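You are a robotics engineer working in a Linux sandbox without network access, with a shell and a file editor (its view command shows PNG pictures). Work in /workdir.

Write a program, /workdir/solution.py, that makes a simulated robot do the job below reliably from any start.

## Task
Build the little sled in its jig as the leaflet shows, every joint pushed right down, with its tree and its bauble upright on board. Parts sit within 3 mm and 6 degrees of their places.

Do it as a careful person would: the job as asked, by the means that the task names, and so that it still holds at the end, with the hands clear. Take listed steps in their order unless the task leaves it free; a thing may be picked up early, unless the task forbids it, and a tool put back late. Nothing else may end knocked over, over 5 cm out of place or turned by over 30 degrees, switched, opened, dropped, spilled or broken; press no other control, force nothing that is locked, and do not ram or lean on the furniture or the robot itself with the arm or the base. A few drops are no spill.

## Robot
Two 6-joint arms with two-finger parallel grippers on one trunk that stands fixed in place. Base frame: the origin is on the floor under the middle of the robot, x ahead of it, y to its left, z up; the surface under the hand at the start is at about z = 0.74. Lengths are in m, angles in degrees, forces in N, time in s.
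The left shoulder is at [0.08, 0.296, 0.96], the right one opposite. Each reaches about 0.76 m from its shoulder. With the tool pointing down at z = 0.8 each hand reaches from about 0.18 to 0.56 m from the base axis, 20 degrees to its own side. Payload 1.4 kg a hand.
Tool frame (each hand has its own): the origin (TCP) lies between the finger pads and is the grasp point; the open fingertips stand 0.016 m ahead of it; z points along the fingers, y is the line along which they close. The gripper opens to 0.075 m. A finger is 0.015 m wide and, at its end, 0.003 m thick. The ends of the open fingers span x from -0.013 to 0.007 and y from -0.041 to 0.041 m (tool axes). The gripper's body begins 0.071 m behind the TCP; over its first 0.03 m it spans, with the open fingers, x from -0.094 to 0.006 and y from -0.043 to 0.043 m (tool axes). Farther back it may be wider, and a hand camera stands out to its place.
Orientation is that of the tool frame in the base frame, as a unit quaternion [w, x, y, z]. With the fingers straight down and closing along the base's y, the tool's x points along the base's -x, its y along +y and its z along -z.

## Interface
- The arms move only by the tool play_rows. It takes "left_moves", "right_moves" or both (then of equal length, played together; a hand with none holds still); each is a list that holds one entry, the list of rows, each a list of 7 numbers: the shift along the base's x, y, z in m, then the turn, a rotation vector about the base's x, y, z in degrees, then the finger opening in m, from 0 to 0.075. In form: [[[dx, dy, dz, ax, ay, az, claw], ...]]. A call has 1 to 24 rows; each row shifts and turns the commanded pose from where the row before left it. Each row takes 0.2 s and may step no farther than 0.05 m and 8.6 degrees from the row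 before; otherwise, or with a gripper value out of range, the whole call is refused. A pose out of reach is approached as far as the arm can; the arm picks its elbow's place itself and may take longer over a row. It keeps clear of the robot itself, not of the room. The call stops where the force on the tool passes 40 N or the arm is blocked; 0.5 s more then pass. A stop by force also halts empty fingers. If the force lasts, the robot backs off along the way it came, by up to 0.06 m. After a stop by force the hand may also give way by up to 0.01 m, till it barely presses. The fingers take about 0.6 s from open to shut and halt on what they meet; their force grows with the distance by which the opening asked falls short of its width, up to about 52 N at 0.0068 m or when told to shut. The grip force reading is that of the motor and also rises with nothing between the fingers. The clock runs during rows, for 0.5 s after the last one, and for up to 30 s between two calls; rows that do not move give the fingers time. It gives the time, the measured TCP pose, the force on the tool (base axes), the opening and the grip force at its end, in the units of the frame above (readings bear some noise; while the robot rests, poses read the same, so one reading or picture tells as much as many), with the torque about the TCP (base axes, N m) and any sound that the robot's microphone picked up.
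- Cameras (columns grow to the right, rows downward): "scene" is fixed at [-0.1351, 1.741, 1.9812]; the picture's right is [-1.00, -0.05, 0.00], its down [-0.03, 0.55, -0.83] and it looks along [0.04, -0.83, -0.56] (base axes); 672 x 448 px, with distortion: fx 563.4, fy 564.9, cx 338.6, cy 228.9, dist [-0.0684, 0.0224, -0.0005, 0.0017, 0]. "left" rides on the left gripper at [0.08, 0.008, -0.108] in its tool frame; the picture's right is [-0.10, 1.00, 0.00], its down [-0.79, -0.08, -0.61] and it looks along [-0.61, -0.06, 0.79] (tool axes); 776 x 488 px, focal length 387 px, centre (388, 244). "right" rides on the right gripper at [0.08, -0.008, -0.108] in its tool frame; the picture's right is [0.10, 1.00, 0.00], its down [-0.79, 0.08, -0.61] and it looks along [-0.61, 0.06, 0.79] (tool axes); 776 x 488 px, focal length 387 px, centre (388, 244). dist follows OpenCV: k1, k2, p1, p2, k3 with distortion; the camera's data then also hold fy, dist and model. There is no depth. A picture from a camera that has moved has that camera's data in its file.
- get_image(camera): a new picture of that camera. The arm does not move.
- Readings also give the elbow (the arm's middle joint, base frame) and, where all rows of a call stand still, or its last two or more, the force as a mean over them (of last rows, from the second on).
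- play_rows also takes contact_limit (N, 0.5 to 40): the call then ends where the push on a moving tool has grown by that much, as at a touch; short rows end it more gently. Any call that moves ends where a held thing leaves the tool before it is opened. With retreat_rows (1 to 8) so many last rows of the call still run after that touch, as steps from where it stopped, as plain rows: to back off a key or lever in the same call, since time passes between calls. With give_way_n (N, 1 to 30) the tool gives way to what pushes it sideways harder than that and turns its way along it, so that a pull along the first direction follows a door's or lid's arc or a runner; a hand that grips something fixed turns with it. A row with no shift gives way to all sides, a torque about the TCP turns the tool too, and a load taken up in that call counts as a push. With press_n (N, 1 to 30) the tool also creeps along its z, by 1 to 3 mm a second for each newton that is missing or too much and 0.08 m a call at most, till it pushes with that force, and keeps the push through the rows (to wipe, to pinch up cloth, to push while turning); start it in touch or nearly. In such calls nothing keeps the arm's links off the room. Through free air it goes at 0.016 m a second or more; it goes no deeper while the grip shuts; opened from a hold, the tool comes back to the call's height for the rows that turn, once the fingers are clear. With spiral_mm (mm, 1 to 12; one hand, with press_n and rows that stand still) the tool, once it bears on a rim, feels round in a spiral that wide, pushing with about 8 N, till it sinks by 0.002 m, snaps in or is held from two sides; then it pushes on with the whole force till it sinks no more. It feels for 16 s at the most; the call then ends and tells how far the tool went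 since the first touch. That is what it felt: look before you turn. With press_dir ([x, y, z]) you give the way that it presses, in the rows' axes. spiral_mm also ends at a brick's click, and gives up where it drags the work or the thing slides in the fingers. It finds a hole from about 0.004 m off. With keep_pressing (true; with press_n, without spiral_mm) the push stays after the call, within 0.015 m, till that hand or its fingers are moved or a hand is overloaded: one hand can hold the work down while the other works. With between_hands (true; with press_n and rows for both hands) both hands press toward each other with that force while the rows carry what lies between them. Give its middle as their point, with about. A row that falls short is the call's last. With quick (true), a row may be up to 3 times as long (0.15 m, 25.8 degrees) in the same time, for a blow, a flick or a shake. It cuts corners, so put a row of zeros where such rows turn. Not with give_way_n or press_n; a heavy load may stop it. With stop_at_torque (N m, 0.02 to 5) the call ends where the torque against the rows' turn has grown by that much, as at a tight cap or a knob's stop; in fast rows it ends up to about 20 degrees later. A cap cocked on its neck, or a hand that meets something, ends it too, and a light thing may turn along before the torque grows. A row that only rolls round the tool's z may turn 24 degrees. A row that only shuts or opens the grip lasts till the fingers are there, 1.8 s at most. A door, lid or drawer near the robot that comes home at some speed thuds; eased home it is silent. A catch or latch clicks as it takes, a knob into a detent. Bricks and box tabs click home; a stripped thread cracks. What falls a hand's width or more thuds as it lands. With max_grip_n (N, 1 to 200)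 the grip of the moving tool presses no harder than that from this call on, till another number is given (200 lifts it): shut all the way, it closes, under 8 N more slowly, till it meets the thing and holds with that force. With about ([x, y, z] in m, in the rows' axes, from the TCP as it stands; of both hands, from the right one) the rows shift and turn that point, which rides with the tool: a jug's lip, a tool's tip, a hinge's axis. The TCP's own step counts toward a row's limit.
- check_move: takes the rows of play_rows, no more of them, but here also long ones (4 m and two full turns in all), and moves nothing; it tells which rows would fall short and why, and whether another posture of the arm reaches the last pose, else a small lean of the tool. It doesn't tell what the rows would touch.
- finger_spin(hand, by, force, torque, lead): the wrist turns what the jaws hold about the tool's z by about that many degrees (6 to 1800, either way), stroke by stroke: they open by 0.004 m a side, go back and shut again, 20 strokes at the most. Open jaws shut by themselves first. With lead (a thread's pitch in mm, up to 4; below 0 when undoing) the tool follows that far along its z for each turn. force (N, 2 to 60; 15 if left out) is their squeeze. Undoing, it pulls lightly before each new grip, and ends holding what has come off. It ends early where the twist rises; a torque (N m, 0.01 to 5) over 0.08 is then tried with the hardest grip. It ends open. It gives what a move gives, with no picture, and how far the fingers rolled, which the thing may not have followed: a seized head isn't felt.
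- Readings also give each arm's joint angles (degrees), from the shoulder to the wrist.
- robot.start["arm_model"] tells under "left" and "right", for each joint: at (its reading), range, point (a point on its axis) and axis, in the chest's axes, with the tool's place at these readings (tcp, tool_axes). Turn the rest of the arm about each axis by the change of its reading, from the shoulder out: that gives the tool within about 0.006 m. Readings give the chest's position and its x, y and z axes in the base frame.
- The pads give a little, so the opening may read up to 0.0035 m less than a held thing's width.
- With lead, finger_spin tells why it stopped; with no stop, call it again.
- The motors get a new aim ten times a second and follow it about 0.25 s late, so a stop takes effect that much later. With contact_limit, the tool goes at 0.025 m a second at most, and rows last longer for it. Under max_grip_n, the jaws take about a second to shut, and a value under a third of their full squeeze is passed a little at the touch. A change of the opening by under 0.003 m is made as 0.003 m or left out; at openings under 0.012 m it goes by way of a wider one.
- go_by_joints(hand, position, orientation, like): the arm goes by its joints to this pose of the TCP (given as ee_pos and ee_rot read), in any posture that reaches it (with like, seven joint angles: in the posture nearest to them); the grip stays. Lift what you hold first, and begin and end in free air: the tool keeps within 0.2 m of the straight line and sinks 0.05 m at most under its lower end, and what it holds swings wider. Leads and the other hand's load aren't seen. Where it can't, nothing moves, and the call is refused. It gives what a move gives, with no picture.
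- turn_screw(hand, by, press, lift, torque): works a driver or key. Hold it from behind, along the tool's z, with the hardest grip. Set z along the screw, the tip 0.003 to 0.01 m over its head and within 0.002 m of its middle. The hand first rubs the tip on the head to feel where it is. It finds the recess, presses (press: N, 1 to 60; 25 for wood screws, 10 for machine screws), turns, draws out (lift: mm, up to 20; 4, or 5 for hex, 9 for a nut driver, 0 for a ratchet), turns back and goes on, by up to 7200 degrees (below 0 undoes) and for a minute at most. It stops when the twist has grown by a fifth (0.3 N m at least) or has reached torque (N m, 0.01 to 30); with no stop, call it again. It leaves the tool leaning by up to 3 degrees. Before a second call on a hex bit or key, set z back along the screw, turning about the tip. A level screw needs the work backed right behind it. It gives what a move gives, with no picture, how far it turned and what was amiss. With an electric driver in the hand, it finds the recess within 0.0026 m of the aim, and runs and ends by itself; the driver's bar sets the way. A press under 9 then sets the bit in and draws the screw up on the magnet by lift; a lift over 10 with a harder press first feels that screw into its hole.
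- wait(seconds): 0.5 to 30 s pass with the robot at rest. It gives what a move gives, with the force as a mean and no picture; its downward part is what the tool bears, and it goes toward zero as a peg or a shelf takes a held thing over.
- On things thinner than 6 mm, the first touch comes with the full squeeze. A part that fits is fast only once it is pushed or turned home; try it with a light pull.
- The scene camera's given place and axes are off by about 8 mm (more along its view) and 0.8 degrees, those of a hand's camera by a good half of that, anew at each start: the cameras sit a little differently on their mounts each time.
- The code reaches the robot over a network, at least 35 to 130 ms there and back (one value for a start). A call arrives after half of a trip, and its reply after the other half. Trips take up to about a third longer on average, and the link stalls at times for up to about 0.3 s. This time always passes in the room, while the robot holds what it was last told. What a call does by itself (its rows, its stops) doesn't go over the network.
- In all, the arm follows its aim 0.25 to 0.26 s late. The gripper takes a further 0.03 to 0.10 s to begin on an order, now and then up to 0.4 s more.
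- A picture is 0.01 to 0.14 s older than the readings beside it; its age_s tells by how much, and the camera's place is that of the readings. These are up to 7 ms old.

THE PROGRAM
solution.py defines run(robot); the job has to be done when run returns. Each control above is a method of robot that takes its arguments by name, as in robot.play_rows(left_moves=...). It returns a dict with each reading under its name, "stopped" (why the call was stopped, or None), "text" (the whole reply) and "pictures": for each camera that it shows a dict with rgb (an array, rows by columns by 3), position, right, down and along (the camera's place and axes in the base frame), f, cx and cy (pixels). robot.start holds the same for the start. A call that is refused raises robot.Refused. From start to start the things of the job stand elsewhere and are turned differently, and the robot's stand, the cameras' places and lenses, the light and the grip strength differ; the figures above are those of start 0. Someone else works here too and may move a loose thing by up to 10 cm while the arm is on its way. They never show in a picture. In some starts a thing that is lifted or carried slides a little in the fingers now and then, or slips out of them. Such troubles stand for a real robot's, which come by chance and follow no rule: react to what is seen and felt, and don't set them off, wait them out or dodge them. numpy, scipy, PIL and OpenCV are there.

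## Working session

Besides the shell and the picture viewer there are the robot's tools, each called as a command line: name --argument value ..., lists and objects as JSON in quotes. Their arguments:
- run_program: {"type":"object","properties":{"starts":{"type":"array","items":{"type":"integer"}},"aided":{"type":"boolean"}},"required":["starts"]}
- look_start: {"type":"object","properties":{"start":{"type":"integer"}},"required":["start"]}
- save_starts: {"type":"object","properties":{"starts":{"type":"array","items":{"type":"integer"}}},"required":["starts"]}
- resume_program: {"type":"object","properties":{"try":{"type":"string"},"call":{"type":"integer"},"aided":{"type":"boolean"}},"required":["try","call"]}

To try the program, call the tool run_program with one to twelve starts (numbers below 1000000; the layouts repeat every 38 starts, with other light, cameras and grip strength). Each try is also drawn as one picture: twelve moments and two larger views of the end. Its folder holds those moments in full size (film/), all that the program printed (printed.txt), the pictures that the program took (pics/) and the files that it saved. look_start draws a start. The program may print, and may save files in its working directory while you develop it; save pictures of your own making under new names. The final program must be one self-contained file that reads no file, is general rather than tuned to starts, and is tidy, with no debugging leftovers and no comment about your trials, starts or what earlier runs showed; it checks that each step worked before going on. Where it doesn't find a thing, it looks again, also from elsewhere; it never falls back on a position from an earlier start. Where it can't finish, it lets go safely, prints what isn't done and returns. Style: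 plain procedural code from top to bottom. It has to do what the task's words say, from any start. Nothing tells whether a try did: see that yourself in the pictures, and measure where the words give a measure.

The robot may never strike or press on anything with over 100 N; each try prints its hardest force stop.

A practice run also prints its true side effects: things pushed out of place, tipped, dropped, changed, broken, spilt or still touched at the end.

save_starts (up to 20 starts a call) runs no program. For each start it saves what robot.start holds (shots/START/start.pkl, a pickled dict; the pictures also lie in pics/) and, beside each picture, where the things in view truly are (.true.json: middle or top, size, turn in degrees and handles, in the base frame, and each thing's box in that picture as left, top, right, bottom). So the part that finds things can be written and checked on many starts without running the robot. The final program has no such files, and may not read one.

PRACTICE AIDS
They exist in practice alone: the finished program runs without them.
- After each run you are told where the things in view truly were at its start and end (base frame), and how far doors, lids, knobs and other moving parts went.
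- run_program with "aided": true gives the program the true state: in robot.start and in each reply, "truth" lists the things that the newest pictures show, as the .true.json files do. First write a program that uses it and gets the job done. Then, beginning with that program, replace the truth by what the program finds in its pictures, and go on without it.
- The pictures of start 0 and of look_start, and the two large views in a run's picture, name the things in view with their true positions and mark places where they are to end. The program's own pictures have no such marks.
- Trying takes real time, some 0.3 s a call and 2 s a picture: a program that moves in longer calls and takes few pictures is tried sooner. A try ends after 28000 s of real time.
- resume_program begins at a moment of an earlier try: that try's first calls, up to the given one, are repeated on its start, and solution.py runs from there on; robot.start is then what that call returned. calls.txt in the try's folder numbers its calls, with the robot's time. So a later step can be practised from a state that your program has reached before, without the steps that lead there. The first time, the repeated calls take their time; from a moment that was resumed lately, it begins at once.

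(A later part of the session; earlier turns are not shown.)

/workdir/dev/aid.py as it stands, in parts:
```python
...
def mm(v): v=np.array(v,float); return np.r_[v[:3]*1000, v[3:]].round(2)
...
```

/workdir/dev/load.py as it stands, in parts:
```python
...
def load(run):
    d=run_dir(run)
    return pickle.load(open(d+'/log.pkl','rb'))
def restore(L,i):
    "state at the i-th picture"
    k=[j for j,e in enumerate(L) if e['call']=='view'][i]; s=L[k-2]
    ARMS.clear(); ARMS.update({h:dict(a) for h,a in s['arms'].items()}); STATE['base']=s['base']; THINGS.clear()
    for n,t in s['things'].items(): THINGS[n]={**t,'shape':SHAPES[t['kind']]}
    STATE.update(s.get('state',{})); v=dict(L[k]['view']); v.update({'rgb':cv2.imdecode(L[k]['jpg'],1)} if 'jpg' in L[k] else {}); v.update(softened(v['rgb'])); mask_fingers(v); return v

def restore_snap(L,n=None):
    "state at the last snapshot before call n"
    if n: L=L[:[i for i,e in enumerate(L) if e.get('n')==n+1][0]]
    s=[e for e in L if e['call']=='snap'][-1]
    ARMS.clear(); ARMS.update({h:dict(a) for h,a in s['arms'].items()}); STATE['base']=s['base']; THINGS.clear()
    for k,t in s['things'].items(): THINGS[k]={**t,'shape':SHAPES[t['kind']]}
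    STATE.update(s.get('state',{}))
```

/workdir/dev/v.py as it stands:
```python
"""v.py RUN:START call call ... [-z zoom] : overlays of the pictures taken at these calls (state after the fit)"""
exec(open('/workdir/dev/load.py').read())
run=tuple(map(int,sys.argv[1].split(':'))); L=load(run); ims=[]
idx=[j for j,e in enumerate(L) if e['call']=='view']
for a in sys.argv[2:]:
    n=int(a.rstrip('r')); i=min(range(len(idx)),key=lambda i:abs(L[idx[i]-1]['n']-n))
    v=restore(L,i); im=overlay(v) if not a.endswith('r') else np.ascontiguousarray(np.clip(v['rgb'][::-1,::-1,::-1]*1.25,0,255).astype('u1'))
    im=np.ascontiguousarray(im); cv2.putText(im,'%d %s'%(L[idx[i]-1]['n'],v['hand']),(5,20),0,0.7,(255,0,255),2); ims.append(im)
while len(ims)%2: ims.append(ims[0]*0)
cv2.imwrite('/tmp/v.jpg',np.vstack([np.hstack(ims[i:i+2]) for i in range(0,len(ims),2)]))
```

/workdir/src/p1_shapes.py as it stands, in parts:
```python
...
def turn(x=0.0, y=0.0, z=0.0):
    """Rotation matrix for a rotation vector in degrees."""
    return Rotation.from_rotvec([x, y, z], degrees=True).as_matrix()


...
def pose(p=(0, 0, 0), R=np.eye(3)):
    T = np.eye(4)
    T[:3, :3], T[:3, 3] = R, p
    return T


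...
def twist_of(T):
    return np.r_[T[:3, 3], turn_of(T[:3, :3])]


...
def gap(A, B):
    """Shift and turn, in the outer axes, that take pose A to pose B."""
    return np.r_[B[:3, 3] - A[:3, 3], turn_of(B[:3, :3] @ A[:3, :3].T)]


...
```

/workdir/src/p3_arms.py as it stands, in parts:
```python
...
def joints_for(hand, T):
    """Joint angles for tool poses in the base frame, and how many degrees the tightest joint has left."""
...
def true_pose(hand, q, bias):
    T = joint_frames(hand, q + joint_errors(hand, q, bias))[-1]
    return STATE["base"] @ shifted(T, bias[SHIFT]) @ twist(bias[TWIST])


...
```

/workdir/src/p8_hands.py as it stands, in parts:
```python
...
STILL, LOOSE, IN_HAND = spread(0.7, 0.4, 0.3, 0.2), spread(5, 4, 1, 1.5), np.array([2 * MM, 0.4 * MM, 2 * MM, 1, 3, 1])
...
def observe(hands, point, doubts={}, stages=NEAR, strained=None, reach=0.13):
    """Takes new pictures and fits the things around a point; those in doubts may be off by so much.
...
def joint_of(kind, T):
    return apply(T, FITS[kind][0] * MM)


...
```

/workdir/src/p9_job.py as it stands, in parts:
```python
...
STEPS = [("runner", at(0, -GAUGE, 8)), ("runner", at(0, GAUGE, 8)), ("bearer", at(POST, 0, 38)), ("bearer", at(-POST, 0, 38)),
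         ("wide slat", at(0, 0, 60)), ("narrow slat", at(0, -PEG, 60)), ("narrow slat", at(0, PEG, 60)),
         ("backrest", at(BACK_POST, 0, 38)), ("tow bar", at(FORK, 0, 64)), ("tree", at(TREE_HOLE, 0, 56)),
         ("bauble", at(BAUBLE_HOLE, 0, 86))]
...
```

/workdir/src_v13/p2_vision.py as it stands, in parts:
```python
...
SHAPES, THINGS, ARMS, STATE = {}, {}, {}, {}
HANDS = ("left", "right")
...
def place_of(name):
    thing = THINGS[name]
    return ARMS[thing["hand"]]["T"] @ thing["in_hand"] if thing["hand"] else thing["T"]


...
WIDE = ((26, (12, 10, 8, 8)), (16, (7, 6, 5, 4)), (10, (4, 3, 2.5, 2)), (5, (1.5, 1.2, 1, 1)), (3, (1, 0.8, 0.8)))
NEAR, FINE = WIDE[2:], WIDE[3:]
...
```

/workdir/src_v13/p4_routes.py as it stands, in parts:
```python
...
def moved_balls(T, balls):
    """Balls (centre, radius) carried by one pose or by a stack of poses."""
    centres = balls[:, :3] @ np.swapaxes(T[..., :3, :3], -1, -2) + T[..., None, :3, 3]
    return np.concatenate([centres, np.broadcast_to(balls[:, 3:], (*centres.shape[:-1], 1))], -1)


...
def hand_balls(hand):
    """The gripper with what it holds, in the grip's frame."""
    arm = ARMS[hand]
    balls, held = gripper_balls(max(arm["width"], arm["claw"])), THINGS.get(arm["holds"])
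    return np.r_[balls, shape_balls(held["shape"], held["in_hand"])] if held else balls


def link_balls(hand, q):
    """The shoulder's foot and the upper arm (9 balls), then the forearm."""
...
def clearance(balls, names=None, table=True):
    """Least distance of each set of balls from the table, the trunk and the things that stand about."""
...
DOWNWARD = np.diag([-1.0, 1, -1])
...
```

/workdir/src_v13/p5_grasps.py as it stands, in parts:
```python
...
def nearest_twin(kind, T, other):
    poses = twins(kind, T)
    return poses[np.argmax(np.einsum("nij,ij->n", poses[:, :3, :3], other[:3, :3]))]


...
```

```bash
cd /workdir; grep -n "def gripper_balls" -A30 src/p*.py | cut -d- -f3- | cut -c1-200; cat > /tmp/d.py <<'E'
exec(open('/workdir/dev/load.py').read())
L=load((55,171))
restore_snap(L,889)
h='right'; arm=ARMS[h]
for i,e in enumerate(L):
    if e.get('n')==891: rows=e['kw']['right_moves'][0]
A=arm['aim']; 
print('T',mm(twist_of(arm['T']@pose(R=DOWNWARD))))
for r in [[0]*7]+rows[:10]:
    A=pose(A[:3,3]+r[:3],turn(*r[3:6])@A[:3,:3]); q=joints_for(h,A)[0]; T=true_pose(h,q,arm['bias'])
    b=moved_balls(T,hand_balls(h)); 
    c={n:clearance(b[:,None],[n],False) for n in THINGS}
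    n=min(c,key=lambda n:c[n].min()); k=c[n].argmin()
    print(q.round(1),mm(twist_of(T@pose(R=DOWNWARD))).round(0),n,round(c[n].min()*1000,1),(hand_balls(h)[k]*1000).round(0),(b[k]*1000).round(0), 'links', round(1000*clearance(link_balls(h,q)[9:]),1))
E
python3 /tmp/d.py; python3 - <<'E'
from PIL import Image
import glob
f=sorted(glob.glob('/workdir/runs/055_start171/film/*')); print(f)
E
```

```text
src/p2_vision.py:48:def gripper_balls(width):
    """Centres and radii of balls that cover the fingers, the gripper's body and its camera."""
    balls = []
    for z in (14.5, 11, 7, 2, -3, -9, -16, -24, -33, -43, -54):
        r = np.interp(-z, -FINGER_Z, FINGER_THICKNESS) / 2
        back = finger_back(z) + 0.4 * r - 2
        for x in np.linspace(7 - r, back, int((7 - r - back) / max(r * 1.3, 3.5)) + 2):
            balls += [(x, s * (width / MM / 2 + r), z, r) for s in (-1, 1)]
    reach = max(33, width / MM / 2 + 20)
    balls += [(x, y, z, 12) for x in np.linspace(-84, -4, 6) for y in np.linspace(-reach, reach, 7) for z in (-76, -92)]
    balls += [(-44, 0, z, 36) for z in (-115, -140, -165, -190)]
    balls += [(x, 0, -118, 9) for x in range(0, 80, 12)] + [(86, y, -117, 17) for y in (-16, 0, 16)]
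    return np.array(balls) * MM


# ---------------------------------------------------------------- pictures

def pixels(view, points):
    return points[..., :2] / points[..., 2:].clip(0.005) * view["f"] + view["centre"]


def camera_of(view):
    """World pose of the camera; the view follows its arm's pose while that arm has not moved."""
    return view["T"] @ ARMS[view["hand"]]["camera"]


def mask_fingers(view, margin=4):
    to_camera, mask = inv(ARMS[view["hand"]]["camera"]), np.zeros(view["rgb"].shape[:2], np.uint8)
    for s in (-1, 1):
        y = s * view["width"] / MM / 2
        for i in range(len(FINGER_Z) - 1):
T [-34.94 -11.4  113.35  21.47 -65.03  36.9 ]
[ 63.5  37.1  18.1 -38.  -22.5   7.3] [-34.  -9. 123.  22. -65.  37.] tree 3.9 [ 5. 20. 14.  2.] [-38.  13. 111.   2.] links 30.0
[ 63.3  37.   18.4 -37.6 -22.6   7.3] [-34. -12. 120.  21. -65.  37.] tree 1.4 [ 5. 20. 14.  2.] [-38.  10. 109.   2.] links 30.0
[ 63.3  37.   18.4 -37.6 -22.6   7.3] [-34. -12. 120.  21. -65.  37.] tree 1.4 [ 5. 20. 14.  2.] [-38.  10. 109.   2.] links 30.0
[ 59.   35.   18.2 -32.7 -21.5   6.8] [ -5. -41. 124.  18. -63.  35.] tree 17.1 [-0. 22. -3.  3.] [-20. -25. 124.   3.] links 30.0
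[ 54.7  33.   17.9 -27.8 -20.4   6.4] [ 21. -71. 128.  15. -61.  33.] jig 39.0 [ -44.    0. -115.   36.] [ -50. -111.  221.   36.] links 30.0
[ 50.4  31.   17.7 -22.8 -19.3   5.9] [  43. -104.  133.   12.  -59.   31.] jig 39.0 [ -44.    0. -115.   36.] [ -26. -136.  230.   36.] links 30.0
[ 46.   29.   17.4 -17.9 -18.2   5.5] [  62. -139.  138.    9.  -56.   29.] jig 39.0 [ -44.    0. -115.   36.] [  -5. -163.  238.   36.] links 30.0
[ 41.7  26.9  17.2 -13.  -17.1   5. ] [  78. -174.  143.    6.  -54.   26.] jig 39.0 [ -44.    0. -115.   36.] [  13. -192.  246.   36.] links 30.0
[ 37.4  24.9  16.9  -8.1 -16.    4.6] [  89. -211.  148.    4.  -51.   24.] jig 39.0 [ -44.    0. -115.   36.] [  28. -223.  254.   36.] links 30.0
[ 33.1  22.9  16.7  -3.2 -14.9   4.1] [  97. -248.  154.    2.  -49.   21.] jig 39.0 [ -44.    0. -115.   36.] [  39. -254.  263.   36.] links 30.0
[ 28.7  20.9  16.5   1.7 -13.9   3.6] [ 100. -285.  160.   -0.  -46.   19.] jig 39.0 [ -44.    0. -115.   36.] [  48. -286.  271.   36.] links 30.0
['/workdir/runs/055_start171/film/00_0s.png', '/workdir/runs/055_start171/film/01_37s.png', '/workdir/runs/055_start171/film/02_103s.png', '/workdir/runs/055_start171/film/03_142s.png', '/workdir/runs/055_start171/film/04_202s.png', '/workdir/runs/055_start171/film/05_284s.png', '/workdir/runs/055_start171/film/06_392s.png', '/workdir/runs/055_start171/film/07_546s.png', '/workdir/runs/055_start171/film/08_751s.png', '/workdir/runs/055_start171/film/09_894s.png', '/workdir/runs/055_start171/film/10_1048s.png', '/workdir/runs/055_start171/film/11_1181s.png']
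```

```bash
cd /workdir; python3 dev/v.py 055:171 842 850 856 862 868 880
```

```text
(no output)
```

View /tmp/v.jpg

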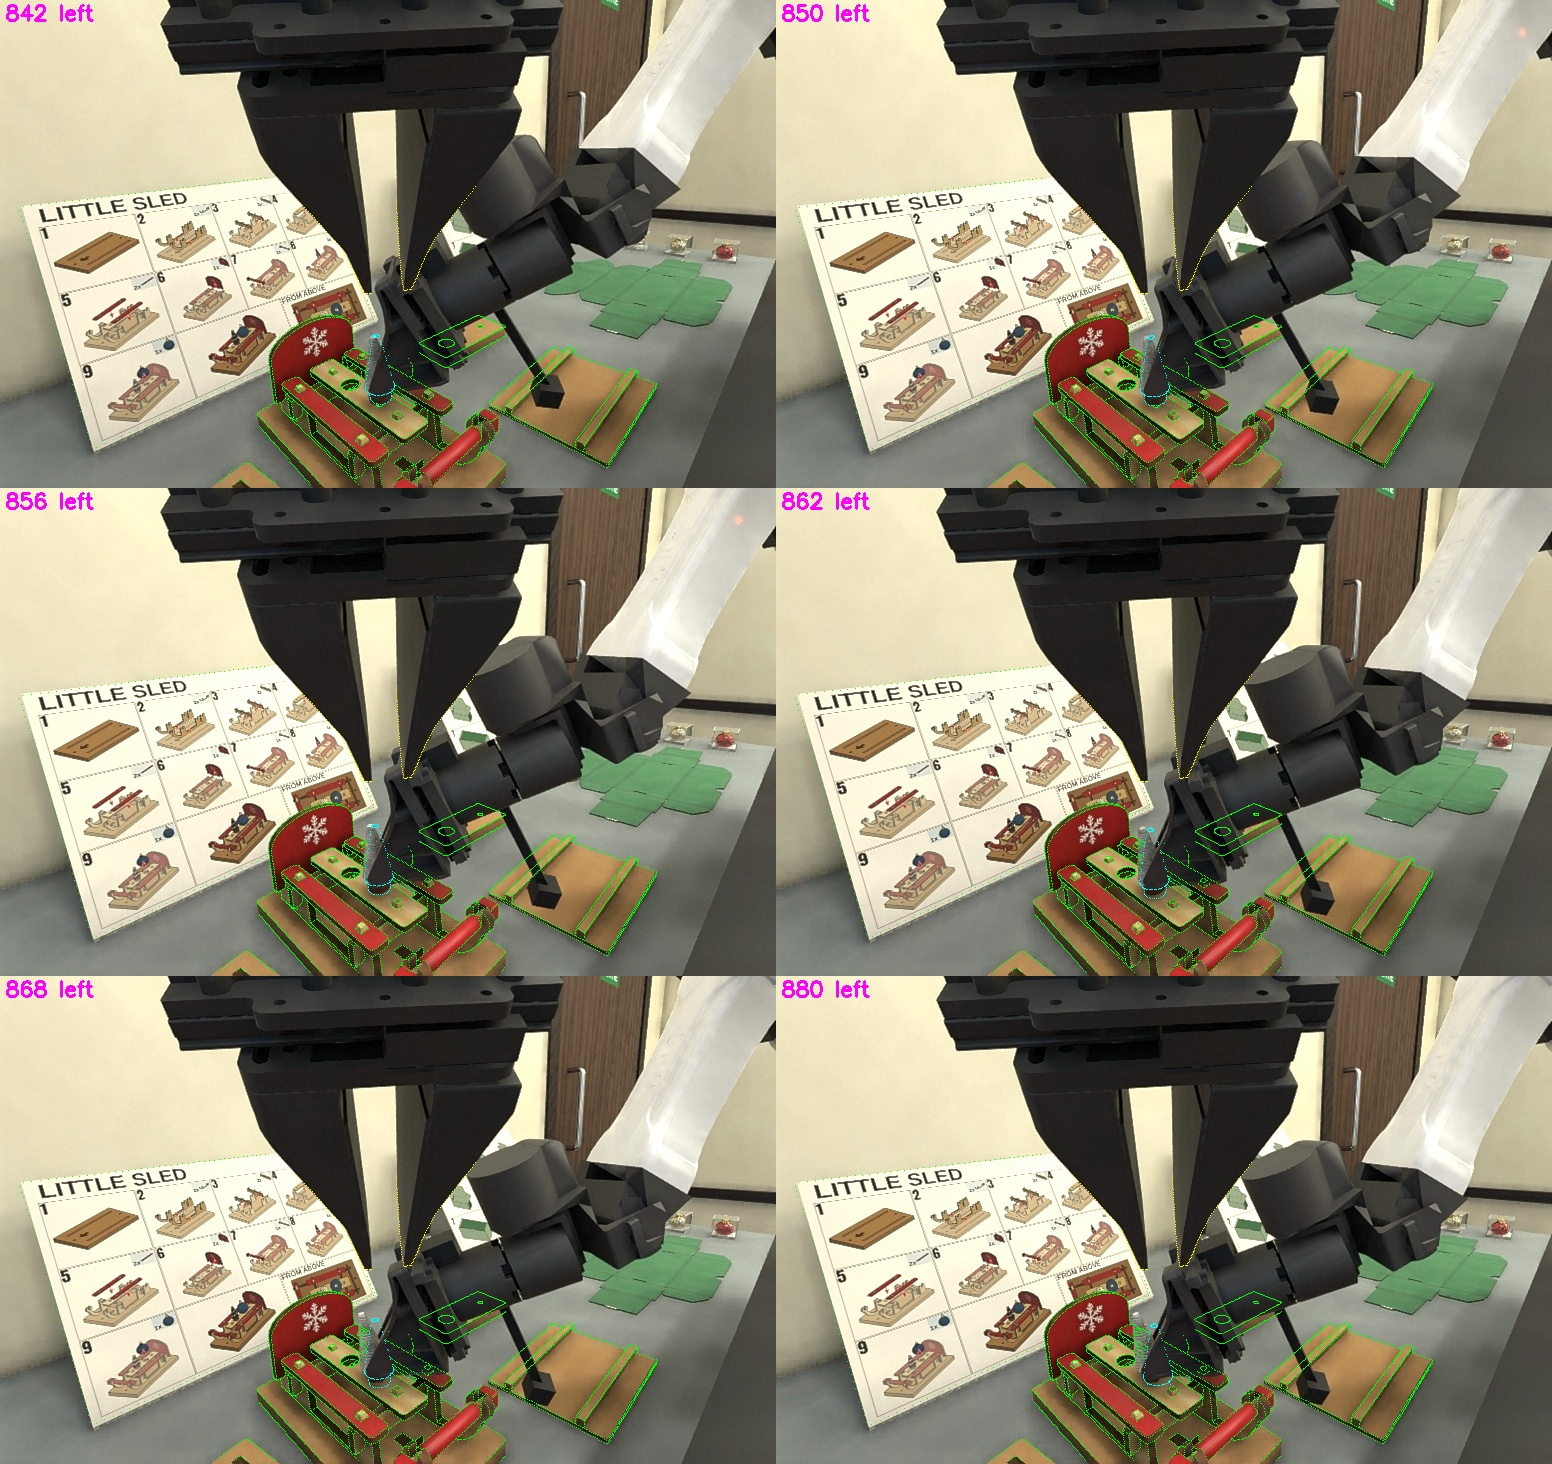

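```bash
cd /workdir; cat > /tmp/d.py <<'E'
exec(open('/workdir/dev/load.py').read())
import re
rows=[]
for f in sorted(glob.glob('/workdir/runs/05[0-5]_*/notes.txt')):
    for l in open(f):
        m=re.match(r"\d+ (.*) plan \('(\w+)', (\w+), '([\d.]+)', '(\d+)'\) \[(.*)\]",l)
        if m:
            v=np.array(m[6].split(),float); R=turn(*v[3:])@DOWNWARD
            ch=(R@np.array([80,0,-108]))[2]; lean=np.degrees(np.arccos(-R[2,2]))
            rows.append((m[1].rstrip(' 12'),m[3],f.split('/')[3],round(ch),round(lean),m[4]))
for k in sorted({r[0] for r in rows}):
    print(k,'final', sorted([(r[3],r[4]) for r in rows if r[0]==k and r[1]=='True'])[:7], len([r for r in rows if r[0]==k and r[1]=='True']))
print([r for r in rows if r[3]<55])
E
python3 /tmp/d.py; for s in 167 168 169 170 172 173 174; do echo == $s; grep -h "TROUBLE\|FAULT\|FIN\|again\|SEARCH\|poke \(left\|right\)\|travel" runs/055_start$s/notes.txt; grep " true " runs/055_start$s/notes.txt | tail -1; done
```

```text
backrest final [(8, 52), (104, 15), (104, 15), (108, 0), (111, 16), (112, 13), (112, 13)] 25
bauble final [(-49, 75), (-27, 65), (-4, 55), (8, 50), (8, 50), (8, 50), (20, 45)] 29
bearer final [(31, 40), (31, 40), (43, 35), (54, 30), (54, 30), (64, 25), (64, 25)] 55
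narrow slat final [(-27, 65), (-4, 55), (-4, 55), (-4, 55), (-4, 55), (-4, 55), (8, 50)] 57
runner final [(54, 30), (54, 30), (54, 30), (54, 30), (54, 30), (64, 25), (64, 25)] 58
tow bar final [(8, 52), (8, 52), (19, 47), (19, 47), (31, 40), (31, 40), (43, 35)] 28
tree final [(-49, 75), (-27, 65), (-15, 60), (-15, 60), (-15, 60), (-4, 55), (-4, 55)] 25
wide slat final [(31, 40), (31, 40), (31, 40), (54, 30), (54, 30), (54, 30), (54, 30)] 27
[('narrow slat', 'True', '051_start114', 43, 35, '5.0'), ('tow bar', 'False', '051_start114', 31, 40, '22.3'), ('tow bar', 'False', '051_start121', 19, 47, '22.8'), ('narrow slat', 'True', '051_start121', 54, 30, '3.9'), ('tree', 'True', '051_start121', -4, 55, '8.1'), ('bauble', 'True', '051_start121', 20, 45, '6.1'), ('bauble', 'True', '051_start123', -27, 65, '8.3'), ('tow bar', 'False', '051_start126', 20, 45, '23.2'), ('runner', 'True', '051_start126', 54, 30, '2.5'), ('wide slat', 'True', '051_start126', 31, 40, '4.9'), ('narrow slat', 'True', '051_start126', 8, 50, '6.8'), ('narrow slat', 'True', '051_start126', 8, 50, '11.9'), ('narrow slat', 'True', '051_start126', -27, 65, '13.5'), ('narrow slat', 'True', '051_start126', 8, 50, '17.5'), ('narrow slat', 'True', '051_start126', -4, 55, '7.2'), ('tree', 'True', '051_start126', 53, 30, '3.5'), ('bauble', 'True', '051_start126', 31, 40, '4.4'), ('runner', 'True', '051_start128', 54, 30, '2.8'), ('bearer', 'True', '051_start128', 43, 35, '8.1'), ('wide slat', 'True', '051_start128', 54, 30, '3.7'), ('narrow slat', 'True', '051_start128', -4, 55, '9.1'), ('backrest', 'True', '051_start128', 8, 52, '20.7'), ('tow bar', 'False', '051_start128', 31, 40, '19.7'), ('bearer', 'True', '051_start150', 54, 30, '8.5'), ('narrow slat', 'True', '051_start150', 8, 50, '7.5'), ('tow bar', 'True',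 '051_start150', 19, 47, '11.8'), ('tree', 'True', '051_start150', 31, 40, '4.2'), ('narrow slat', 'True', '053_start114', 31, 40, '5.3'), ('tow bar', 'False', '053_start114', 20, 45, '22.8'), ('tree', 'True', '053_start114', -15, 60, '8.0'), ('tree', 'True', '053_start114', -49, 75, '7.9'), ('bauble', 'True', '053_start114', 8, 50, '6.2'), ('narrow slat', 'True', '053_start121', 43, 35, '4.7'), ('tree', 'True', '053_start121', -4, 55, '10.1'), ('bauble', 'True', '053_start121', 8, 50, '6.3'), ('wide slat', 'True', '053_start124', 54, 30, '3.4'), ('narrow slat', 'True', '053_start124', 31, 40, '5.1'), ('tree', 'True', '053_start124', 54, 30, '2.8'), ('tree', 'False', '053_start124', 0, 54, '21.5'), ('tow bar', 'False', '053_start126', 20, 45, '24.0'), ('runner', 'True', '053_start126', 54, 30, '2.5'), ('wide slat', 'True', '053_start126', 31, 40, '5.0'), ('narrow slat', 'True', '053_start126', 8, 50, '7.1'), ('tree', 'True', '053_start126', 43, 35, '3.5'), ('bauble', 'True', '053_start126', 31, 40, '4.6'), ('bearer', 'True', '053_start150', 31, 40, '9.0'), ('wide slat', 'True', '053_start150', 54, 30, '3.2'), ('narrow slat', 'True', '053_start150', -4, 55, '9.2'), ('tow bar', 'True', '053_start150', 8, 52, '12.8'), ('tree', 'True', '053_start150', 31, 40, '4.2'), ('narrow slat', 'True', '054_start114', 31, 40, '5.3'), ('tow bar', 'False', '054_start114', 20, 45, '22.8'), ('tree', 'True', '054_start114', -27, 65, '8.3'), ('bauble', 'True', '054_start114', 8, 50, '6.3'), ('narrow slat', 'True', '054_start123', 54, 30, '3.7'), ('bauble', 'True', '054_start123', -49, 75, '9.3'), ('bauble', 'True', '054_start123', -4, 55, '8.8'), ('wide slat', 'True', '054_start124', 54, 30, '3.4'), ('narrow slat', 'True', '054_start124', 31, 40, '5.2'), ('tree', 'True', '054_start124', 54, 30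, '2.8'), ('bauble', 'True', '054_start124', 31, 40, '4.9'), ('bearer', 'True', '054_start150', 31, 40, '9.0'), ('wide slat', 'True', '054_start150', 54, 30, '3.2'), ('narrow slat', 'True', '054_start150', -4, 55, '9.3'), ('tow bar', 'True', '054_start150', 8, 52, '12.8'), ('tree', 'True', '054_start150', 31, 40, '4.2'), ('narrow slat', 'True', '054_start153', 54, 30, '4.0'), ('tree', 'True', '054_start153', -15, 60, '7.1'), ('bauble', 'True', '054_start153', 54, 30, '2.7'), ('wide slat', 'True', '054_start158', 54, 30, '3.6'), ('narrow slat', 'True', '054_start158', 31, 40, '5.6'), ('bauble', 'True', '054_start158', 54, 30, '2.7'), ('narrow slat', 'True', '055_start167', 20, 45, '6.1'), ('tow bar', 'True', '055_start167', 43, 35, '5.0'), ('bauble', 'True', '055_start167', 43, 35, '3.4'), ('bearer', 'True', '055_start168', 54, 30, '3.3'), ('narrow slat', 'True', '055_start168', -4, 55, '9.4'), ('tow bar', 'True', '055_start168', 19, 47, '13.9'), ('tree', 'True', '055_start168', 53, 30, '2.8'), ('bauble', 'True', '055_start168', 31, 40, '4.2'), ('runner', 'True', '055_start169', 54, 30, '2.4'), ('narrow slat', 'True', '055_start169', 54, 30, '3.6'), ('tow bar', 'False', '055_start169', 31, 40, '20.0'), ('bauble', 'True', '055_start169', 54, 30, '2.8'), ('tow bar', 'True', '055_start170', 52, 33, '7.6'), ('bauble', 'True', '055_start170', 54, 30, '2.6'), ('tow bar', 'True', '055_start171', 43, 35, '5.0'), ('tow bar', 'True', '055_start171', 31, 40, '5.6'), ('tree', 'True', '055_start171', -15, 60, '6.0'), ('narrow slat', 'True', '055_start172', 31, 40, '6.4'), ('tow bar', 'True', '055_start172', 31, 40, '5.5'), ('tree', 'True', '055_start172', 43, 35, '3.5'), ('bauble', 'True', '055_start172', 31, 40, '4.2'), ('tow bar', 'False', '055_start173', 43, 35, '19.3'), ('tree', 'True',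 '055_start173', 53, 30, '2.9'), ('bauble', 'True', '055_start173', 20, 45, '5.5'), ('runner', 'True', '055_start174', 54, 30, '2.4'), ('wide slat', 'True', '055_start174', 31, 40, '4.9'), ('narrow slat', 'True', '055_start174', 8, 50, '7.2'), ('tow bar', 'True', '055_start174', 43, 35, '4.6'), ('tree', 'True', '055_start174', 20, 45, '5.4'), ('bauble', 'True', '055_start174', 31, 40, '4.0')]
== 167
554 travel left out of reach
673 FAULT [] ['narrow slat 2', 'narrow slat 1']
681 FAULT [] ['narrow slat 2', 'narrow slat 1']
681 narrow slat 2 again ('left', '1.9')
772 FIN [] 1687
769 true rr(-1.1 -0.0 0.4|0) rr(-0.1 0.0 0.4|1) br(-0.5 0.0 0.0|2) br(-0.5 0.0 0.0|1) bt(-1.5 0.0 -0.0|0) nt(-1.0 0.0 1.0|1) nt(-1.0 -0.0 1.0|1) wt(-1.0 0.0 0.0|0) tr(-0.5 0.0 0.0|2) be(-0.0 0.0 -0.5|3) te(-1.0 0.0 0.5|0)
== 168
802 FAULT [] ['narrow slat 2', 'narrow slat 1']
811 FAULT [] ['narrow slat 2', 'narrow slat 1']
811 narrow slat 2 again ('left', '2.1')
900 FAULT [] ['bauble']
956 FIN [] 2030
953 true rr(-0.1 -1.0 0.4|1) rr(-0.1 -0.0 0.4|0) br(-0.5 0.0 0.0|2) br(-0.5 0.0 0.0|0) bt(-0.5 -1.0 -0.0|1) nt(-0.0 -0.0 0.0|0) nt(-0.0 -0.0 0.0|0) wt(-0.0 0.0 0.0|0) tr(-0.5 0.0 0.0|1) be(1.0 0.0 -0.5|5) te(-0.0 -1.0 0.5|0)
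== 169
93 TROUBLE badly held
632 TROUBLE moved
638 SEARCH [41.0 40.3 -0.8 0.1 -0.2 179.9]
827 FIN [] 1726
824 true rr(-0.1 -0.0 0.4|0) rr(-0.1 0.0 0.4|0) br(0.5 0.0 0.0|1) br(-0.5 0.0 0.0|0) bt(0.5 0.0 -0.0|1) nt(-0.0 0.0 1.0|1) nt(-0.0 -0.0 1.0|1) wt(-0.0 0.0 0.0|0) tr(0.5 0.0 0.0|2) be(-0.0 0.0 -0.5|3) te(-0.0 -1.0 -0.5|0)
== 170
552 FAULT [] ['narrow slat 2']
559 FAULT [] ['narrow slat 2', 'narrow slat 1']
559 narrow slat 2 again ('left', '1.9')
783 FIN [] 1659
781 true rr(-0.1 -0.0 0.4|0) rr(-0.1 1.0 0.4|1) br(-0.5 0.0 0.0|1) br(-0.5 0.0 0.0|1) bt(0.5 0.0 -0.0|0) nt(-0.0 0.0 1.0|1) nt(-0.0 -0.0 1.0|1) wt(-0.0 0.0 0.0|0) tr(0.5 0.0 0.0|1) be(-0.0 0.0 -0.5|1) te(-0.0 0.0 0.5|0)
== 172
572 TROUBLE blocked
576 TROUBLE moved
583 SEARCH [64.2 -8.7 -0.6 -0.5 -2.2 -178.8]
818 FAULT ['wide slat'] ['narrow slat 2', 'narrow slat 1', 'tree']
827 FAULT ['wide slat'] ['narrow slat 2', 'narrow slat 1', 'tree']
827 wide slat again ('left', '1.8')
966 FIN [] 2071
963 true rr(-0.1 0.0 0.4|0) rr(-0.1 -0.0 0.4|0) br(0.5 0.0 0.0|2) br(0.5 0.0 0.0|0) bt(0.5 0.0 -0.0|1) nt(-0.0 -0.0 1.0|1) nt(-0.0 -0.0 0.0|0) wt(-0.0 0.0 0.0|1) tr(-0.5 1.0 0.0|1) be(1.0 0.0 0.5|5) te(1.0 -1.0 0.5|1)
== 173
314 FAULT [] ['bearer 1']
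320 FAULT [] ['bearer 1']
320 bearer 1 again ('left', '1.3')
639 FAULT [] ['narrow slat 1']
646 FAULT [] ['narrow slat 1', 'narrow slat 2']
646 narrow slat 1 again ('left', '1.9')
953 FIN [] 1861
950 true rr(-0.1 0.0 0.4|0) rr(-0.1 -0.0 0.4|0) br(-0.5 0.0 0.0|1) br(-0.5 0.0 0.0|1) bt(-0.5 0.0 -0.0|0) nt(-0.0 -0.0 1.0|1) nt(-0.0 -0.0 1.0|1) wt(-0.0 0.0 0.0|0) tr(-0.5 -1.0 1.0|2) be(-1.0 0.0 -0.5|4) te(-0.0 0.0 0.5|0)
== 174
81 TROUBLE moved
87 SEARCH [0.6 0.1 0.1 0.1 -0.0 -0.0]
243 FAULT ['bearer 1'] []
249 FAULT [] ['bearer 1']
249 bearer 1 again ('left', '4.7')
326 FAULT [] ['bearer 1']
326 bearer 1 again ('left', '5.0')
401 FAULT ['bearer 1'] []
495 FAULT ['bearer 1'] []
501 FAULT ['bearer 1'] []
501 bearer 1 again ('left', '5.4')
829 backrest poke left 35 2.55 0
1078 FIN [] 2049
1075 true rr(-0.1 -0.0 0.4|0) rr(-0.1 0.0 0.4|0) br(-0.5 0.0 0.0|1) br(-0.5 0.0 0.0|2) bt(-0.5 0.0 1.0|1) nt(0.0 0.0 1.0|1) nt(0.0 -0.0 1.0|1) wt(0.0 0.0 0.0|0) tr(0.5 0.0 0.0|1) be(0.0 0.0 0.5|2) te(-0.0 0.0 0.5|0)
```

```bash
cd /workdir; sed -n 95,256p src/p2_vision.py; cat /tmp/ed1.py
```

```text
def make_view(hand, picture):
    arm = ARMS[hand]
    view = {"hand": hand, "rgb": picture["rgb"], "f": picture["f"], "T": arm["T"], "width": arm["width"],
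            "centre": np.array([picture["cx"], picture["cy"]]) - 0.5, "joints": arm["joints"],
            "other": ARMS[other_than(hand)]["T"], **softened(picture["rgb"])}
    mask_fingers(view)
    return view


def ball_outline(radius, centre, count=90):
    """The rim of a ball (or of a stack of them) as a camera sees it: points, directions and outward normals."""
    centre, a = centre[..., None, :], np.linspace(0, 2 * np.pi, count, endpoint=False)[:, None]
    sight, ratio = unit(centre), (radius / norm(centre)[..., None]).clip(0, 0.9)
    u = unit(np.cross(sight, (0, 1, 0)))
    out = np.cos(a) * u + np.sin(a) * np.cross(sight, u)
    return centre - sight * radius * ratio + out * radius * np.sqrt(1 - ratio ** 2), np.cross(sight, out), out


def visible_edges(view, shape, T, blockers=(), masked=True):
    """The edge points in view of a shape at T (camera frame): points, picture normals, brighter side."""
    P, R = apply(T, shape["point"]), T[:3, :3]
    a, b, along = shape["a"] @ R.T, shape["b"] @ R.T, shape["along"] @ R.T
    sees_a, sees_b = (a * P).sum(1) < 0, (b * P).sum(1) < 0
    keep = np.choose(shape["kind"], [sees_a | sees_b, sees_a & sees_b, sees_a ^ sees_b])
    both, tone = sees_a & sees_b, TONE[shape["finish"]]
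    rise = np.where(both, tone[:, 1] - tone[:, 0], 0.47 - np.where(sees_a, tone[:, 0], tone[:, 1]))
    toward = np.where(both[:, None], b - a, a + b) * (np.sign(rise) * (abs(rise) > 0.15))[:, None]
    P, along, toward = P[keep], along[keep], toward[keep]
    if "ball" in shape:
        P, along, toward = ball_outline(shape["ball"], T[:3, 3])
    k = np.flatnonzero(P[:, 2] > 0.03)
    uv, size = pixels(view, P[k]), np.array(view["free"].shape[::-1])
    k = k[((uv > 3) & (uv < size - 4)).all(1)]
    if masked:
        uv = pixels(view, P[k]).round().astype(int)
        k = k[view["free"][uv[:, 1], uv[:, 0]]]
    for other, T_other in [(shape, T), *blockers]:
        k = k[~hidden_by(other, T_other, P[k])] if len(k) else k
    k = k[norm(np.cross(unit(P[k]), along[k])) > 0.25]
    P, uv = P[k], pixels(view, P[k])
    normal = unit(pixels(view, P + along[k] * MM) - uv)[:, ::-1] * (-1, 1)
    return P, normal, np.sign(((pixels(view, P + toward[k] * MM) - uv) * normal).sum(1))


def edge_peaks(picture, uv, normal, brighter, reach, keep=5):
    """Offsets (px) and strengths (0 to 1) of the strongest edges along each normal."""
    s, profile = np.arange(-reach - 1, reach + 1.1, 0.5), 0
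    for aside in (-1.5, 0, 1.5):
        q = (uv[:, None] + aside * normal[:, None, ::-1] * (1, -1) + s[:, None] * normal[:, None]).astype(np.float32)
        profile = profile + cv2.remap(picture, q[..., 0], q[..., 1], cv2.INTER_LINEAR, borderMode=cv2.BORDER_REPLICATE) / 3
    step = profile[:, 2:] - profile[:, :-2]
    slope = norm(step)
    before, here, after = slope[:, :-2], slope[:, 1:-1], slope[:, 2:]
    strength = ((here >= after) & (here > before)) * np.clip((here - 0.008) / 0.03, 0, 1)
    strength *= np.where(step[:, 1:-1, 0] * brighter[:, None] < 0, 0.15, 1)
    offset = s[2:-2] + 0.25 * ((before - after) / np.minimum(before - 2 * here + after, -1e-9)).clip(-1, 1)
    best = np.argsort(-strength * (1 + here), 1)[:, :keep]
    return np.take_along_axis(offset, best, 1), np.take_along_axis(strength, best, 1)


def pixel_rows(view, P, normal, frame):
    """How far each edge point moves along its normal per twist (m, degrees) of a frame (camera axes)."""
    g = np.c_[normal, -(normal * P[:, :2]).sum(1) / P[:, 2]] * (view["f"] / P[:, 2:])
    return np.c_[g @ frame[:3, :3], np.radians(np.cross(P - frame[:3, 3], g) @ frame[:3, :3])]


def solve_edges(rows, offset, strength, prior, so_far, widths):
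    """The twists that draw the edge points onto the peaks: step, inlier weights, information."""
    step = np.zeros(len(prior))
    for width in widths:
        pull = strength * np.exp(-0.5 * ((offset - (rows @ step)[:, None]) / width) ** 2)
        total = pull.sum(1)
        target, weight = (pull * offset).sum(1) / (total + 1e-12), total / (total + 0.15)
        weighted = rows.T * (weight / (8 * width ** 2))
        information = weighted @ rows
        step = np.linalg.solve(information + prior, weighted @ target - prior @ so_far)
    return step, np.minimum(total * 1.5, 1), information


WIDE = ((26, (12, 10, 8, 8)), (16, (7, 6, 5, 4)), (10, (4, 3, 2.5, 2)), (5, (1.5, 1.2, 1, 1)), (3, (1, 0.8, 0.8)))
NEAR, FINE = WIDE[2:], WIDE[3:]


def fit_camera_mount(hand, views):
    """Places the camera on its gripper from the outline of the fingers."""
    arm, so_far, prior = ARMS[hand], np.zeros(6), np.diag(spread(4, 0.4) ** -2)
    for reach, widths in WIDE[:1] + WIDE:
        rows, peaks, T = [], [], inv(arm["camera"])
        for view in views:
            P, normal, brighter = visible_edges(view, finger_shape(view["width"]), T, masked=False)
            rows.append(-pixel_rows(view, P, normal, np.eye(4)))
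            peaks.append(edge_peaks(view["smooth"], pixels(view, P), normal, brighter, reach))
        step, inlier, _ = solve_edges(np.vstack(rows), *np.concatenate(peaks, 1), prior, so_far, widths)
        arm["camera"], so_far = arm["camera"] @ twist(step), so_far + step
    for view in views:
        mask_fingers(view)
    return inlier.mean()


def edges_in_sight(view, name, places, grips):
    """The edge points of a thing that neither other things nor the other gripper hide."""
    to_camera, other = inv(camera_of(view)), other_than(view["hand"])
    scene = {n: (THINGS[n]["shape"], to_camera @ T) for n, T in places.items()}
    P, normal, brighter = visible_edges(view, *scene[name], [scene[n] for n in scene if n != name])
    k = ~behind_gripper(other, to_camera @ grips.get(other, view["other"]), P)
    return P[k], normal[k], brighter[k]


def fit(views, names, stages=NEAR):
    """Moves the views and the named things, within their uncertainties, till the edges match the
    pictures. Returns for each thing the share of its edge points that match, and their number."""
    column = [slice(6 * i, 6 * i + 6) for i in range(len(views) + len(names))]
    of_thing, of_hand = dict(zip(names, column[len(views):])), {v["hand"]: c for v, c in zip(views, column)}
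    prior = block_diag(*[inv(view["prior"]) for view in views], *[np.diag(THINGS[name]["sd"] ** -2) for name in names])
    so_far, result = np.zeros(len(prior)), {name: (0.0, 0) for name in names}
    for reach, widths in stages:
        rows, peaks, owners = [], [], []
        grips = {view["hand"]: view["T"] for view in views if view["joints"] is ARMS[view["hand"]]["joints"]}
        places = {name: grips.get(t["hand"], ARMS[t["hand"]]["T"]) @ t["in_hand"] if t["hand"] else t["T"]
                  for name, t in THINGS.items()}
        for (view, of_view), name in product(zip(views, column), names):
            P, normal, brighter = edges_in_sight(view, name, places, grips if view["hand"] in grips else {})
            if len(P) < 5:
                continue
            holder, to_camera, J = THINGS[name]["hand"], inv(camera_of(view)), np.zeros((len(P), len(prior)))
            frame = places[name] @ inv(THINGS[name]["in_hand"]) if holder else pose(places[name][:3, 3])
            J[:, of_thing[name]] = pixel_rows(view, P, normal, to_camera @ frame)
            if holder in of_hand:
                J[:, of_hand[holder]] = J[:, of_thing[name]]
            J[:, of_view] -= pixel_rows(view, P, normal, to_camera @ view["T"])
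            rows.append(J)
            peaks.append(edge_peaks(view["plain" if name == "tree" else "smooth"], pixels(view, P), normal, brighter, reach))
            owners += [name] * len(P)
        if not rows:
            return result
        step, inlier, information = solve_edges(np.vstack(rows), *np.concatenate(peaks, 1), prior, so_far, widths)
        so_far += step
        for view, of_view in zip(views, column):
            view["T"] = view["T"] @ twist(step[of_view])
        for name in names:
            thing, move = THINGS[name], twist(step[of_thing[name]])
            if thing["hand"]:
                thing["in_hand"] = move @ thing["in_hand"]
            else:
                thing["T"] = pose(thing["T"][:3, 3]) @ move @ pose(R=thing["T"][:3, :3])
    covariance = inv(information + prior)
    for view, of_view in zip(views, column):
        view["covariance"] = covariance[of_view, of_view]
    for name in names:
        mine = inlier[np.array(owners) == name]
        result[name] = (mine.mean() if len(mine) else 0.0, len(mine))
    return result


def behind_gripper(hand, T, points):
    """Which points (camera frame) the gripper at T hides."""
    balls = gripper_balls(ARMS[hand]["width"])
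    centres, distance = apply(T, balls[:, :3]), norm(points)[:, None]
    along = np.clip(unit(points) @ centres.T, 0, distance)
    miss = (centres ** 2).sum(1) - 2 * along * (unit(points) @ centres.T) + along ** 2
    return (miss < (balls[:, 3] + 1.2 * MM) ** 2).any(1)

exec(open('/workdir/dev/ed.py').read())
P1,P3,P4,P5,P6,P8,P9=('/workdir/src/'+n for n in('p1_shapes.py','p3_arms.py','p4_routes.py','p5_grasps.py','p6_find.py','p8_hands.py','p9_job.py'))
def rep(f,a,b):
    s=open(f).read(); assert s.count(a)==1,(f,a,s.count(a)); open(f,'w').write(s.replace(a,b))
def fn(f,name,src):
    import re
    s=open(f).read(); m=re.search(r'^def %s\(.*?(?=^\S|\Z)'%name,s,re.S|re.M); assert m,name
    tail='\n\n\n' if m.end()<len(s) else '\n'
    open(f,'w').write(s[:m.start()]+src.strip('\n')+tail+s[m.end():])
```

```bash
cd /workdir; cat > /tmp/d.py <<'E'
exec(open('/workdir/dev/load.py').read())
import copy
L=load((55,171))
idx=[j for j,e in enumerate(L) if e['call']=='view']; ns=[L[j-1]['n'] for j in idx]
place=dict(STEPS)['tree']
for n in (847,850,853,856,859,862,865):
  for stages,extra in ((NEAR,(1.5,.4)),(WIDE,(1.5,.4)),(WIDE[1:],(1.5,1.2)),(WIDE,(2,1.5))):
    i=ns.index(n); v2=restore(L,i+1); v1=restore(L,i)
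    vs={v['hand']:v for v in (v1,v2)}
    for h,v in vs.items(): v['joints']=ARMS[h]['joints']
    look=lambda h: vs[h]
    _s=spread
    def spread(*a):
        return _s(*extra) if a==(1.5,0.4) else _s(*a)
    T0=ARMS['right']['T']
    r=observe(HANDS,joint_of('tree',place),{'tree':IN_HAND/3},stages,'right'); spread=_s
    g=mm(gap(nearest_twin('tree',place,place_of('tree')),place_of('tree')))
    print(n,len(stages),extra,'tree',g.round(1),'arm',mm(gap(T0,vs['right']['T'])).round(1),{k[:4]:round(float(x),2) for k,x in r.items() if k in('tree','jig','tow bar','backrest','wide slat')})
E
python3 /tmp/d.py
```

```text
847 3 (1.5, 0.4) tree [-0.5 -0.3  7.8 -0.6  0.6  0.7] arm [-0.5  1.2  0.7  0.1 -0.2  0.3] {'jig': 0.74, 'wide': 0.94, 'back': 0.88, 'tow ': 0.76, 'tree': 0.75}
847 5 (1.5, 0.4) tree [-0.6 -0.4  7.8 -0.6  0.5  0.7] arm [-0.6  1.2  0.7  0.1 -0.3  0.3] {'jig': 0.74, 'wide': 0.94, 'back': 0.88, 'tow ': 0.79, 'tree': 0.75}
847 4 (1.5, 1.2) tree [-0.5 -0.4  7.8 -0.6  0.6  0.7] arm [-0.5  1.2  0.7  0.1 -0.3  0.3] {'jig': 0.74, 'wide': 0.94, 'back': 0.87, 'tow ': 0.81, 'tree': 0.75}
847 5 (2, 1.5) tree [-0.6 -0.4  7.8 -0.6  0.6  0.7] arm [-0.6  1.1  0.7  0.1 -0.3  0.3] {'jig': 0.74, 'wide': 0.94, 'back': 0.88, 'tow ': 0.79, 'tree': 0.75}
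850 3 (1.5, 0.4) tree [-0.5  0.3  7.8 -0.6  0.8  0.7] arm [ 0.2  0.6  0.5 -0.2 -0.4  0.2] {'jig': 0.74, 'wide': 0.92, 'back': 0.88, 'tow ': 0.76, 'tree': 0.62}
850 5 (1.5, 0.4) tree [-0.6  0.3  7.8 -0.6  0.7  0.7] arm [ 0.2  0.6  0.5 -0.2 -0.4  0.2] {'jig': 0.74, 'wide': 0.93, 'back': 0.88, 'tow ': 0.78, 'tree': 0.61}
850 4 (1.5, 1.2) tree [-0.6  0.3  7.8 -0.6  0.7  0.7] arm [ 0.1  0.6  0.5 -0.2 -0.4  0.2] {'jig': 0.74, 'wide': 0.92, 'back': 0.87, 'tow ': 0.78, 'tree': 0.62}
850 5 (2, 1.5) tree [-0.6  0.3  7.8 -0.6  0.7  0.7] arm [ 0.1  0.6  0.5 -0.3 -0.4  0.2] {'jig': 0.74, 'wide': 0.92, 'back': 0.87, 'tow ': 0.78, 'tree': 0.61}
853 3 (1.5, 0.4) tree [-0.6  0.2  7.8 -0.5  0.6  0.8] arm [ 0.5  0.2  0.4 -0.4 -0.5  0.1] {'jig': 0.75, 'wide': 0.91, 'back': 0.87, 'tow ': 0.78, 'tree': 0.6}
853 5 (1.5, 0.4) tree [-0.6  0.2  7.8 -0.5  0.6  0.8] arm [ 0.5  0.2  0.4 -0.4 -0.5  0.1] {'jig': 0.75, 'wide': 0.91, 'back': 0.87, 'tow ': 0.78, 'tree': 0.59}
853 4 (1.5, 1.2) tree [-0.6  0.2  7.8 -0.6  0.6  0.8] arm [ 0.5  0.2  0.4 -0.4 -0.5  0.1] {'jig': 0.75, 'wide': 0.91, 'back': 0.87, 'tow ': 0.78, 'tree': 0.59}
853 5 (2, 1.5) tree [-0.6  0.2  7.8 -0.5  0.6  0.8] arm [ 0.5  0.2  0.4 -0.4 -0.5  0.1] {'jig': 0.75, 'wide': 0.91, 'back': 0.87, 'tow ': 0.79, 'tree': 0.6}
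856 3 (1.5, 0.4) tree [-0.8  0.5  7.4 -0.6  0.6  0.5] arm [ 0.6 -0.3  0.3 -0.6 -0.7 -0.1] {'jig': 0.75, 'wide': 0.93, 'back': 0.88, 'tow ': 0.75, 'tree': 0.57}
856 5 (1.5, 0.4) tree [-0.2  0.3  7.3 -0.7  0.8  0.6] arm [ 1.5 -0.3  0.3 -0.6 -0.7  0. ] {'jig': 0.75, 'wide': 0.93, 'back': 0.88, 'tow ': 0.83, 'tree': 0.59}
856 4 (1.5, 1.2) tree [-0.5  0.4  7.4 -0.7  0.7  0.6] arm [ 1.1 -0.3  0.3 -0.6 -0.7  0. ] {'jig': 0.75, 'wide': 0.93, 'back': 0.88, 'tow ': 0.75, 'tree': 0.58}
856 5 (2, 1.5) tree [-0.2  0.3  7.3 -0.7  0.8  0.6] arm [ 1.5 -0.3  0.3 -0.7 -0.7  0. ] {'jig': 0.75, 'wide': 0.93, 'back': 0.88, 'tow ': 0.83, 'tree': 0.58}
859 3 (1.5, 0.4) tree [-0.6  1.5  7.2 -0.9  0.1  0.2] arm [ 0.1 -0.8  0.8 -0.6 -1.  -0.3] {'jig': 0.7, 'wide': 0.85, 'back': 0.89, 'tow ': 0.7, 'tree': 0.37}
859 5 (1.5, 0.4) tree [ 0.6  1.   7.1 -1.1  0.2  0.6] arm [ 1.7 -1.1  0.9 -0.6 -1.   0.2] {'jig': 0.75, 'wide': 0.87, 'back': 0.88, 'tow ': 0.79, 'tree': 0.37}
859 4 (1.5, 1.2) tree [-0.1  1.4  7.2 -1.1  0.1  0.2] arm [ 0.7 -0.8  0.9 -0.7 -1.  -0.2] {'jig': 0.74, 'wide': 0.84, 'back': 0.88, 'tow ': 0.71, 'tree': 0.37}
859 5 (2, 1.5) tree [ 0.6  1.   7.1 -1.1  0.2  0.6] arm [ 1.6 -1.   0.9 -0.6 -1.   0.1] {'jig': 0.75, 'wide': 0.87, 'back': 0.88, 'tow ': 0.8, 'tree': 0.37}
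862 3 (1.5, 0.4) tree [-3.   2.1  5.7 -0.1  0.2  0.8] arm [-0.  -0.8  0.8 -0.3 -0.6 -0.3] {'jig': 0.71, 'wide': 0.9, 'back': 0.65, 'tow ': 0.71, 'tree': 0.3}
862 5 (1.5, 0.4) tree [-1.1  0.9  6.4 -0.3 -0.6  0.5] arm [ 1.3 -1.9  1.3 -0.7 -1.2 -0.6] {'jig': 0.76, 'wide': 0.9, 'back': 0.88, 'tow ': 0.74, 'tree': 0.35}
862 4 (1.5, 1.2) tree [-2.2  1.7  6.3 -0.3 -0.7  0.1] arm [ 0.1 -1.1  1.2 -0.8 -1.3 -0.9] {'jig': 0.74, 'wide': 0.91, 'back': 0.88, 'tow ': 0.69, 'tree': 0.3}
862 5 (2, 1.5) tree [-0.9  1.1  6.5 -0.5 -0.8  0.4] arm [ 1.4 -1.6  1.4 -0.9 -1.5 -0.7] {'jig': 0.73, 'wide': 0.9, 'back': 0.88, 'tow ': 0.72, 'tree': 0.35}
865 3 (1.5, 0.4) tree [-3.7  1.7  4.8  0.8  0.4  1.2] arm [-0.5 -1.   0.8  0.2 -0.  -0.1] {'jig': 0.66, 'wide': 0.84, 'back': 0.76, 'tow ': 0.72, 'tree': 0.26}
865 5 (1.5, 0.4) tree [-1.2  1.1  6.3 -0.1 -1.   0.7] arm [ 0.7 -1.6  2.  -0.7 -1.4 -0.6] {'jig': 0.73, 'wide': 0.88, 'back': 0.87, 'tow ': 0.75, 'tree': 0.31}
865 4 (1.5, 1.2) tree [-2.4  1.5  6.1 -0.1 -1.2  0.4] arm [-0.4 -1.   1.9 -0.7 -1.5 -0.9] {'jig': 0.71, 'wide': 0.88, 'back': 0.86, 'tow ': 0.73, 'tree': 0.27}
865 5 (2, 1.5) tree [-1.6  1.4  6.2 -0.2 -1.   0.5] arm [ 0.2 -1.2  2.  -0.7 -1.5 -0.8] {'jig': 0.72, 'wide': 0.89, 'back': 0.87, 'tow ': 0.73, 'tree': 0.29}
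```

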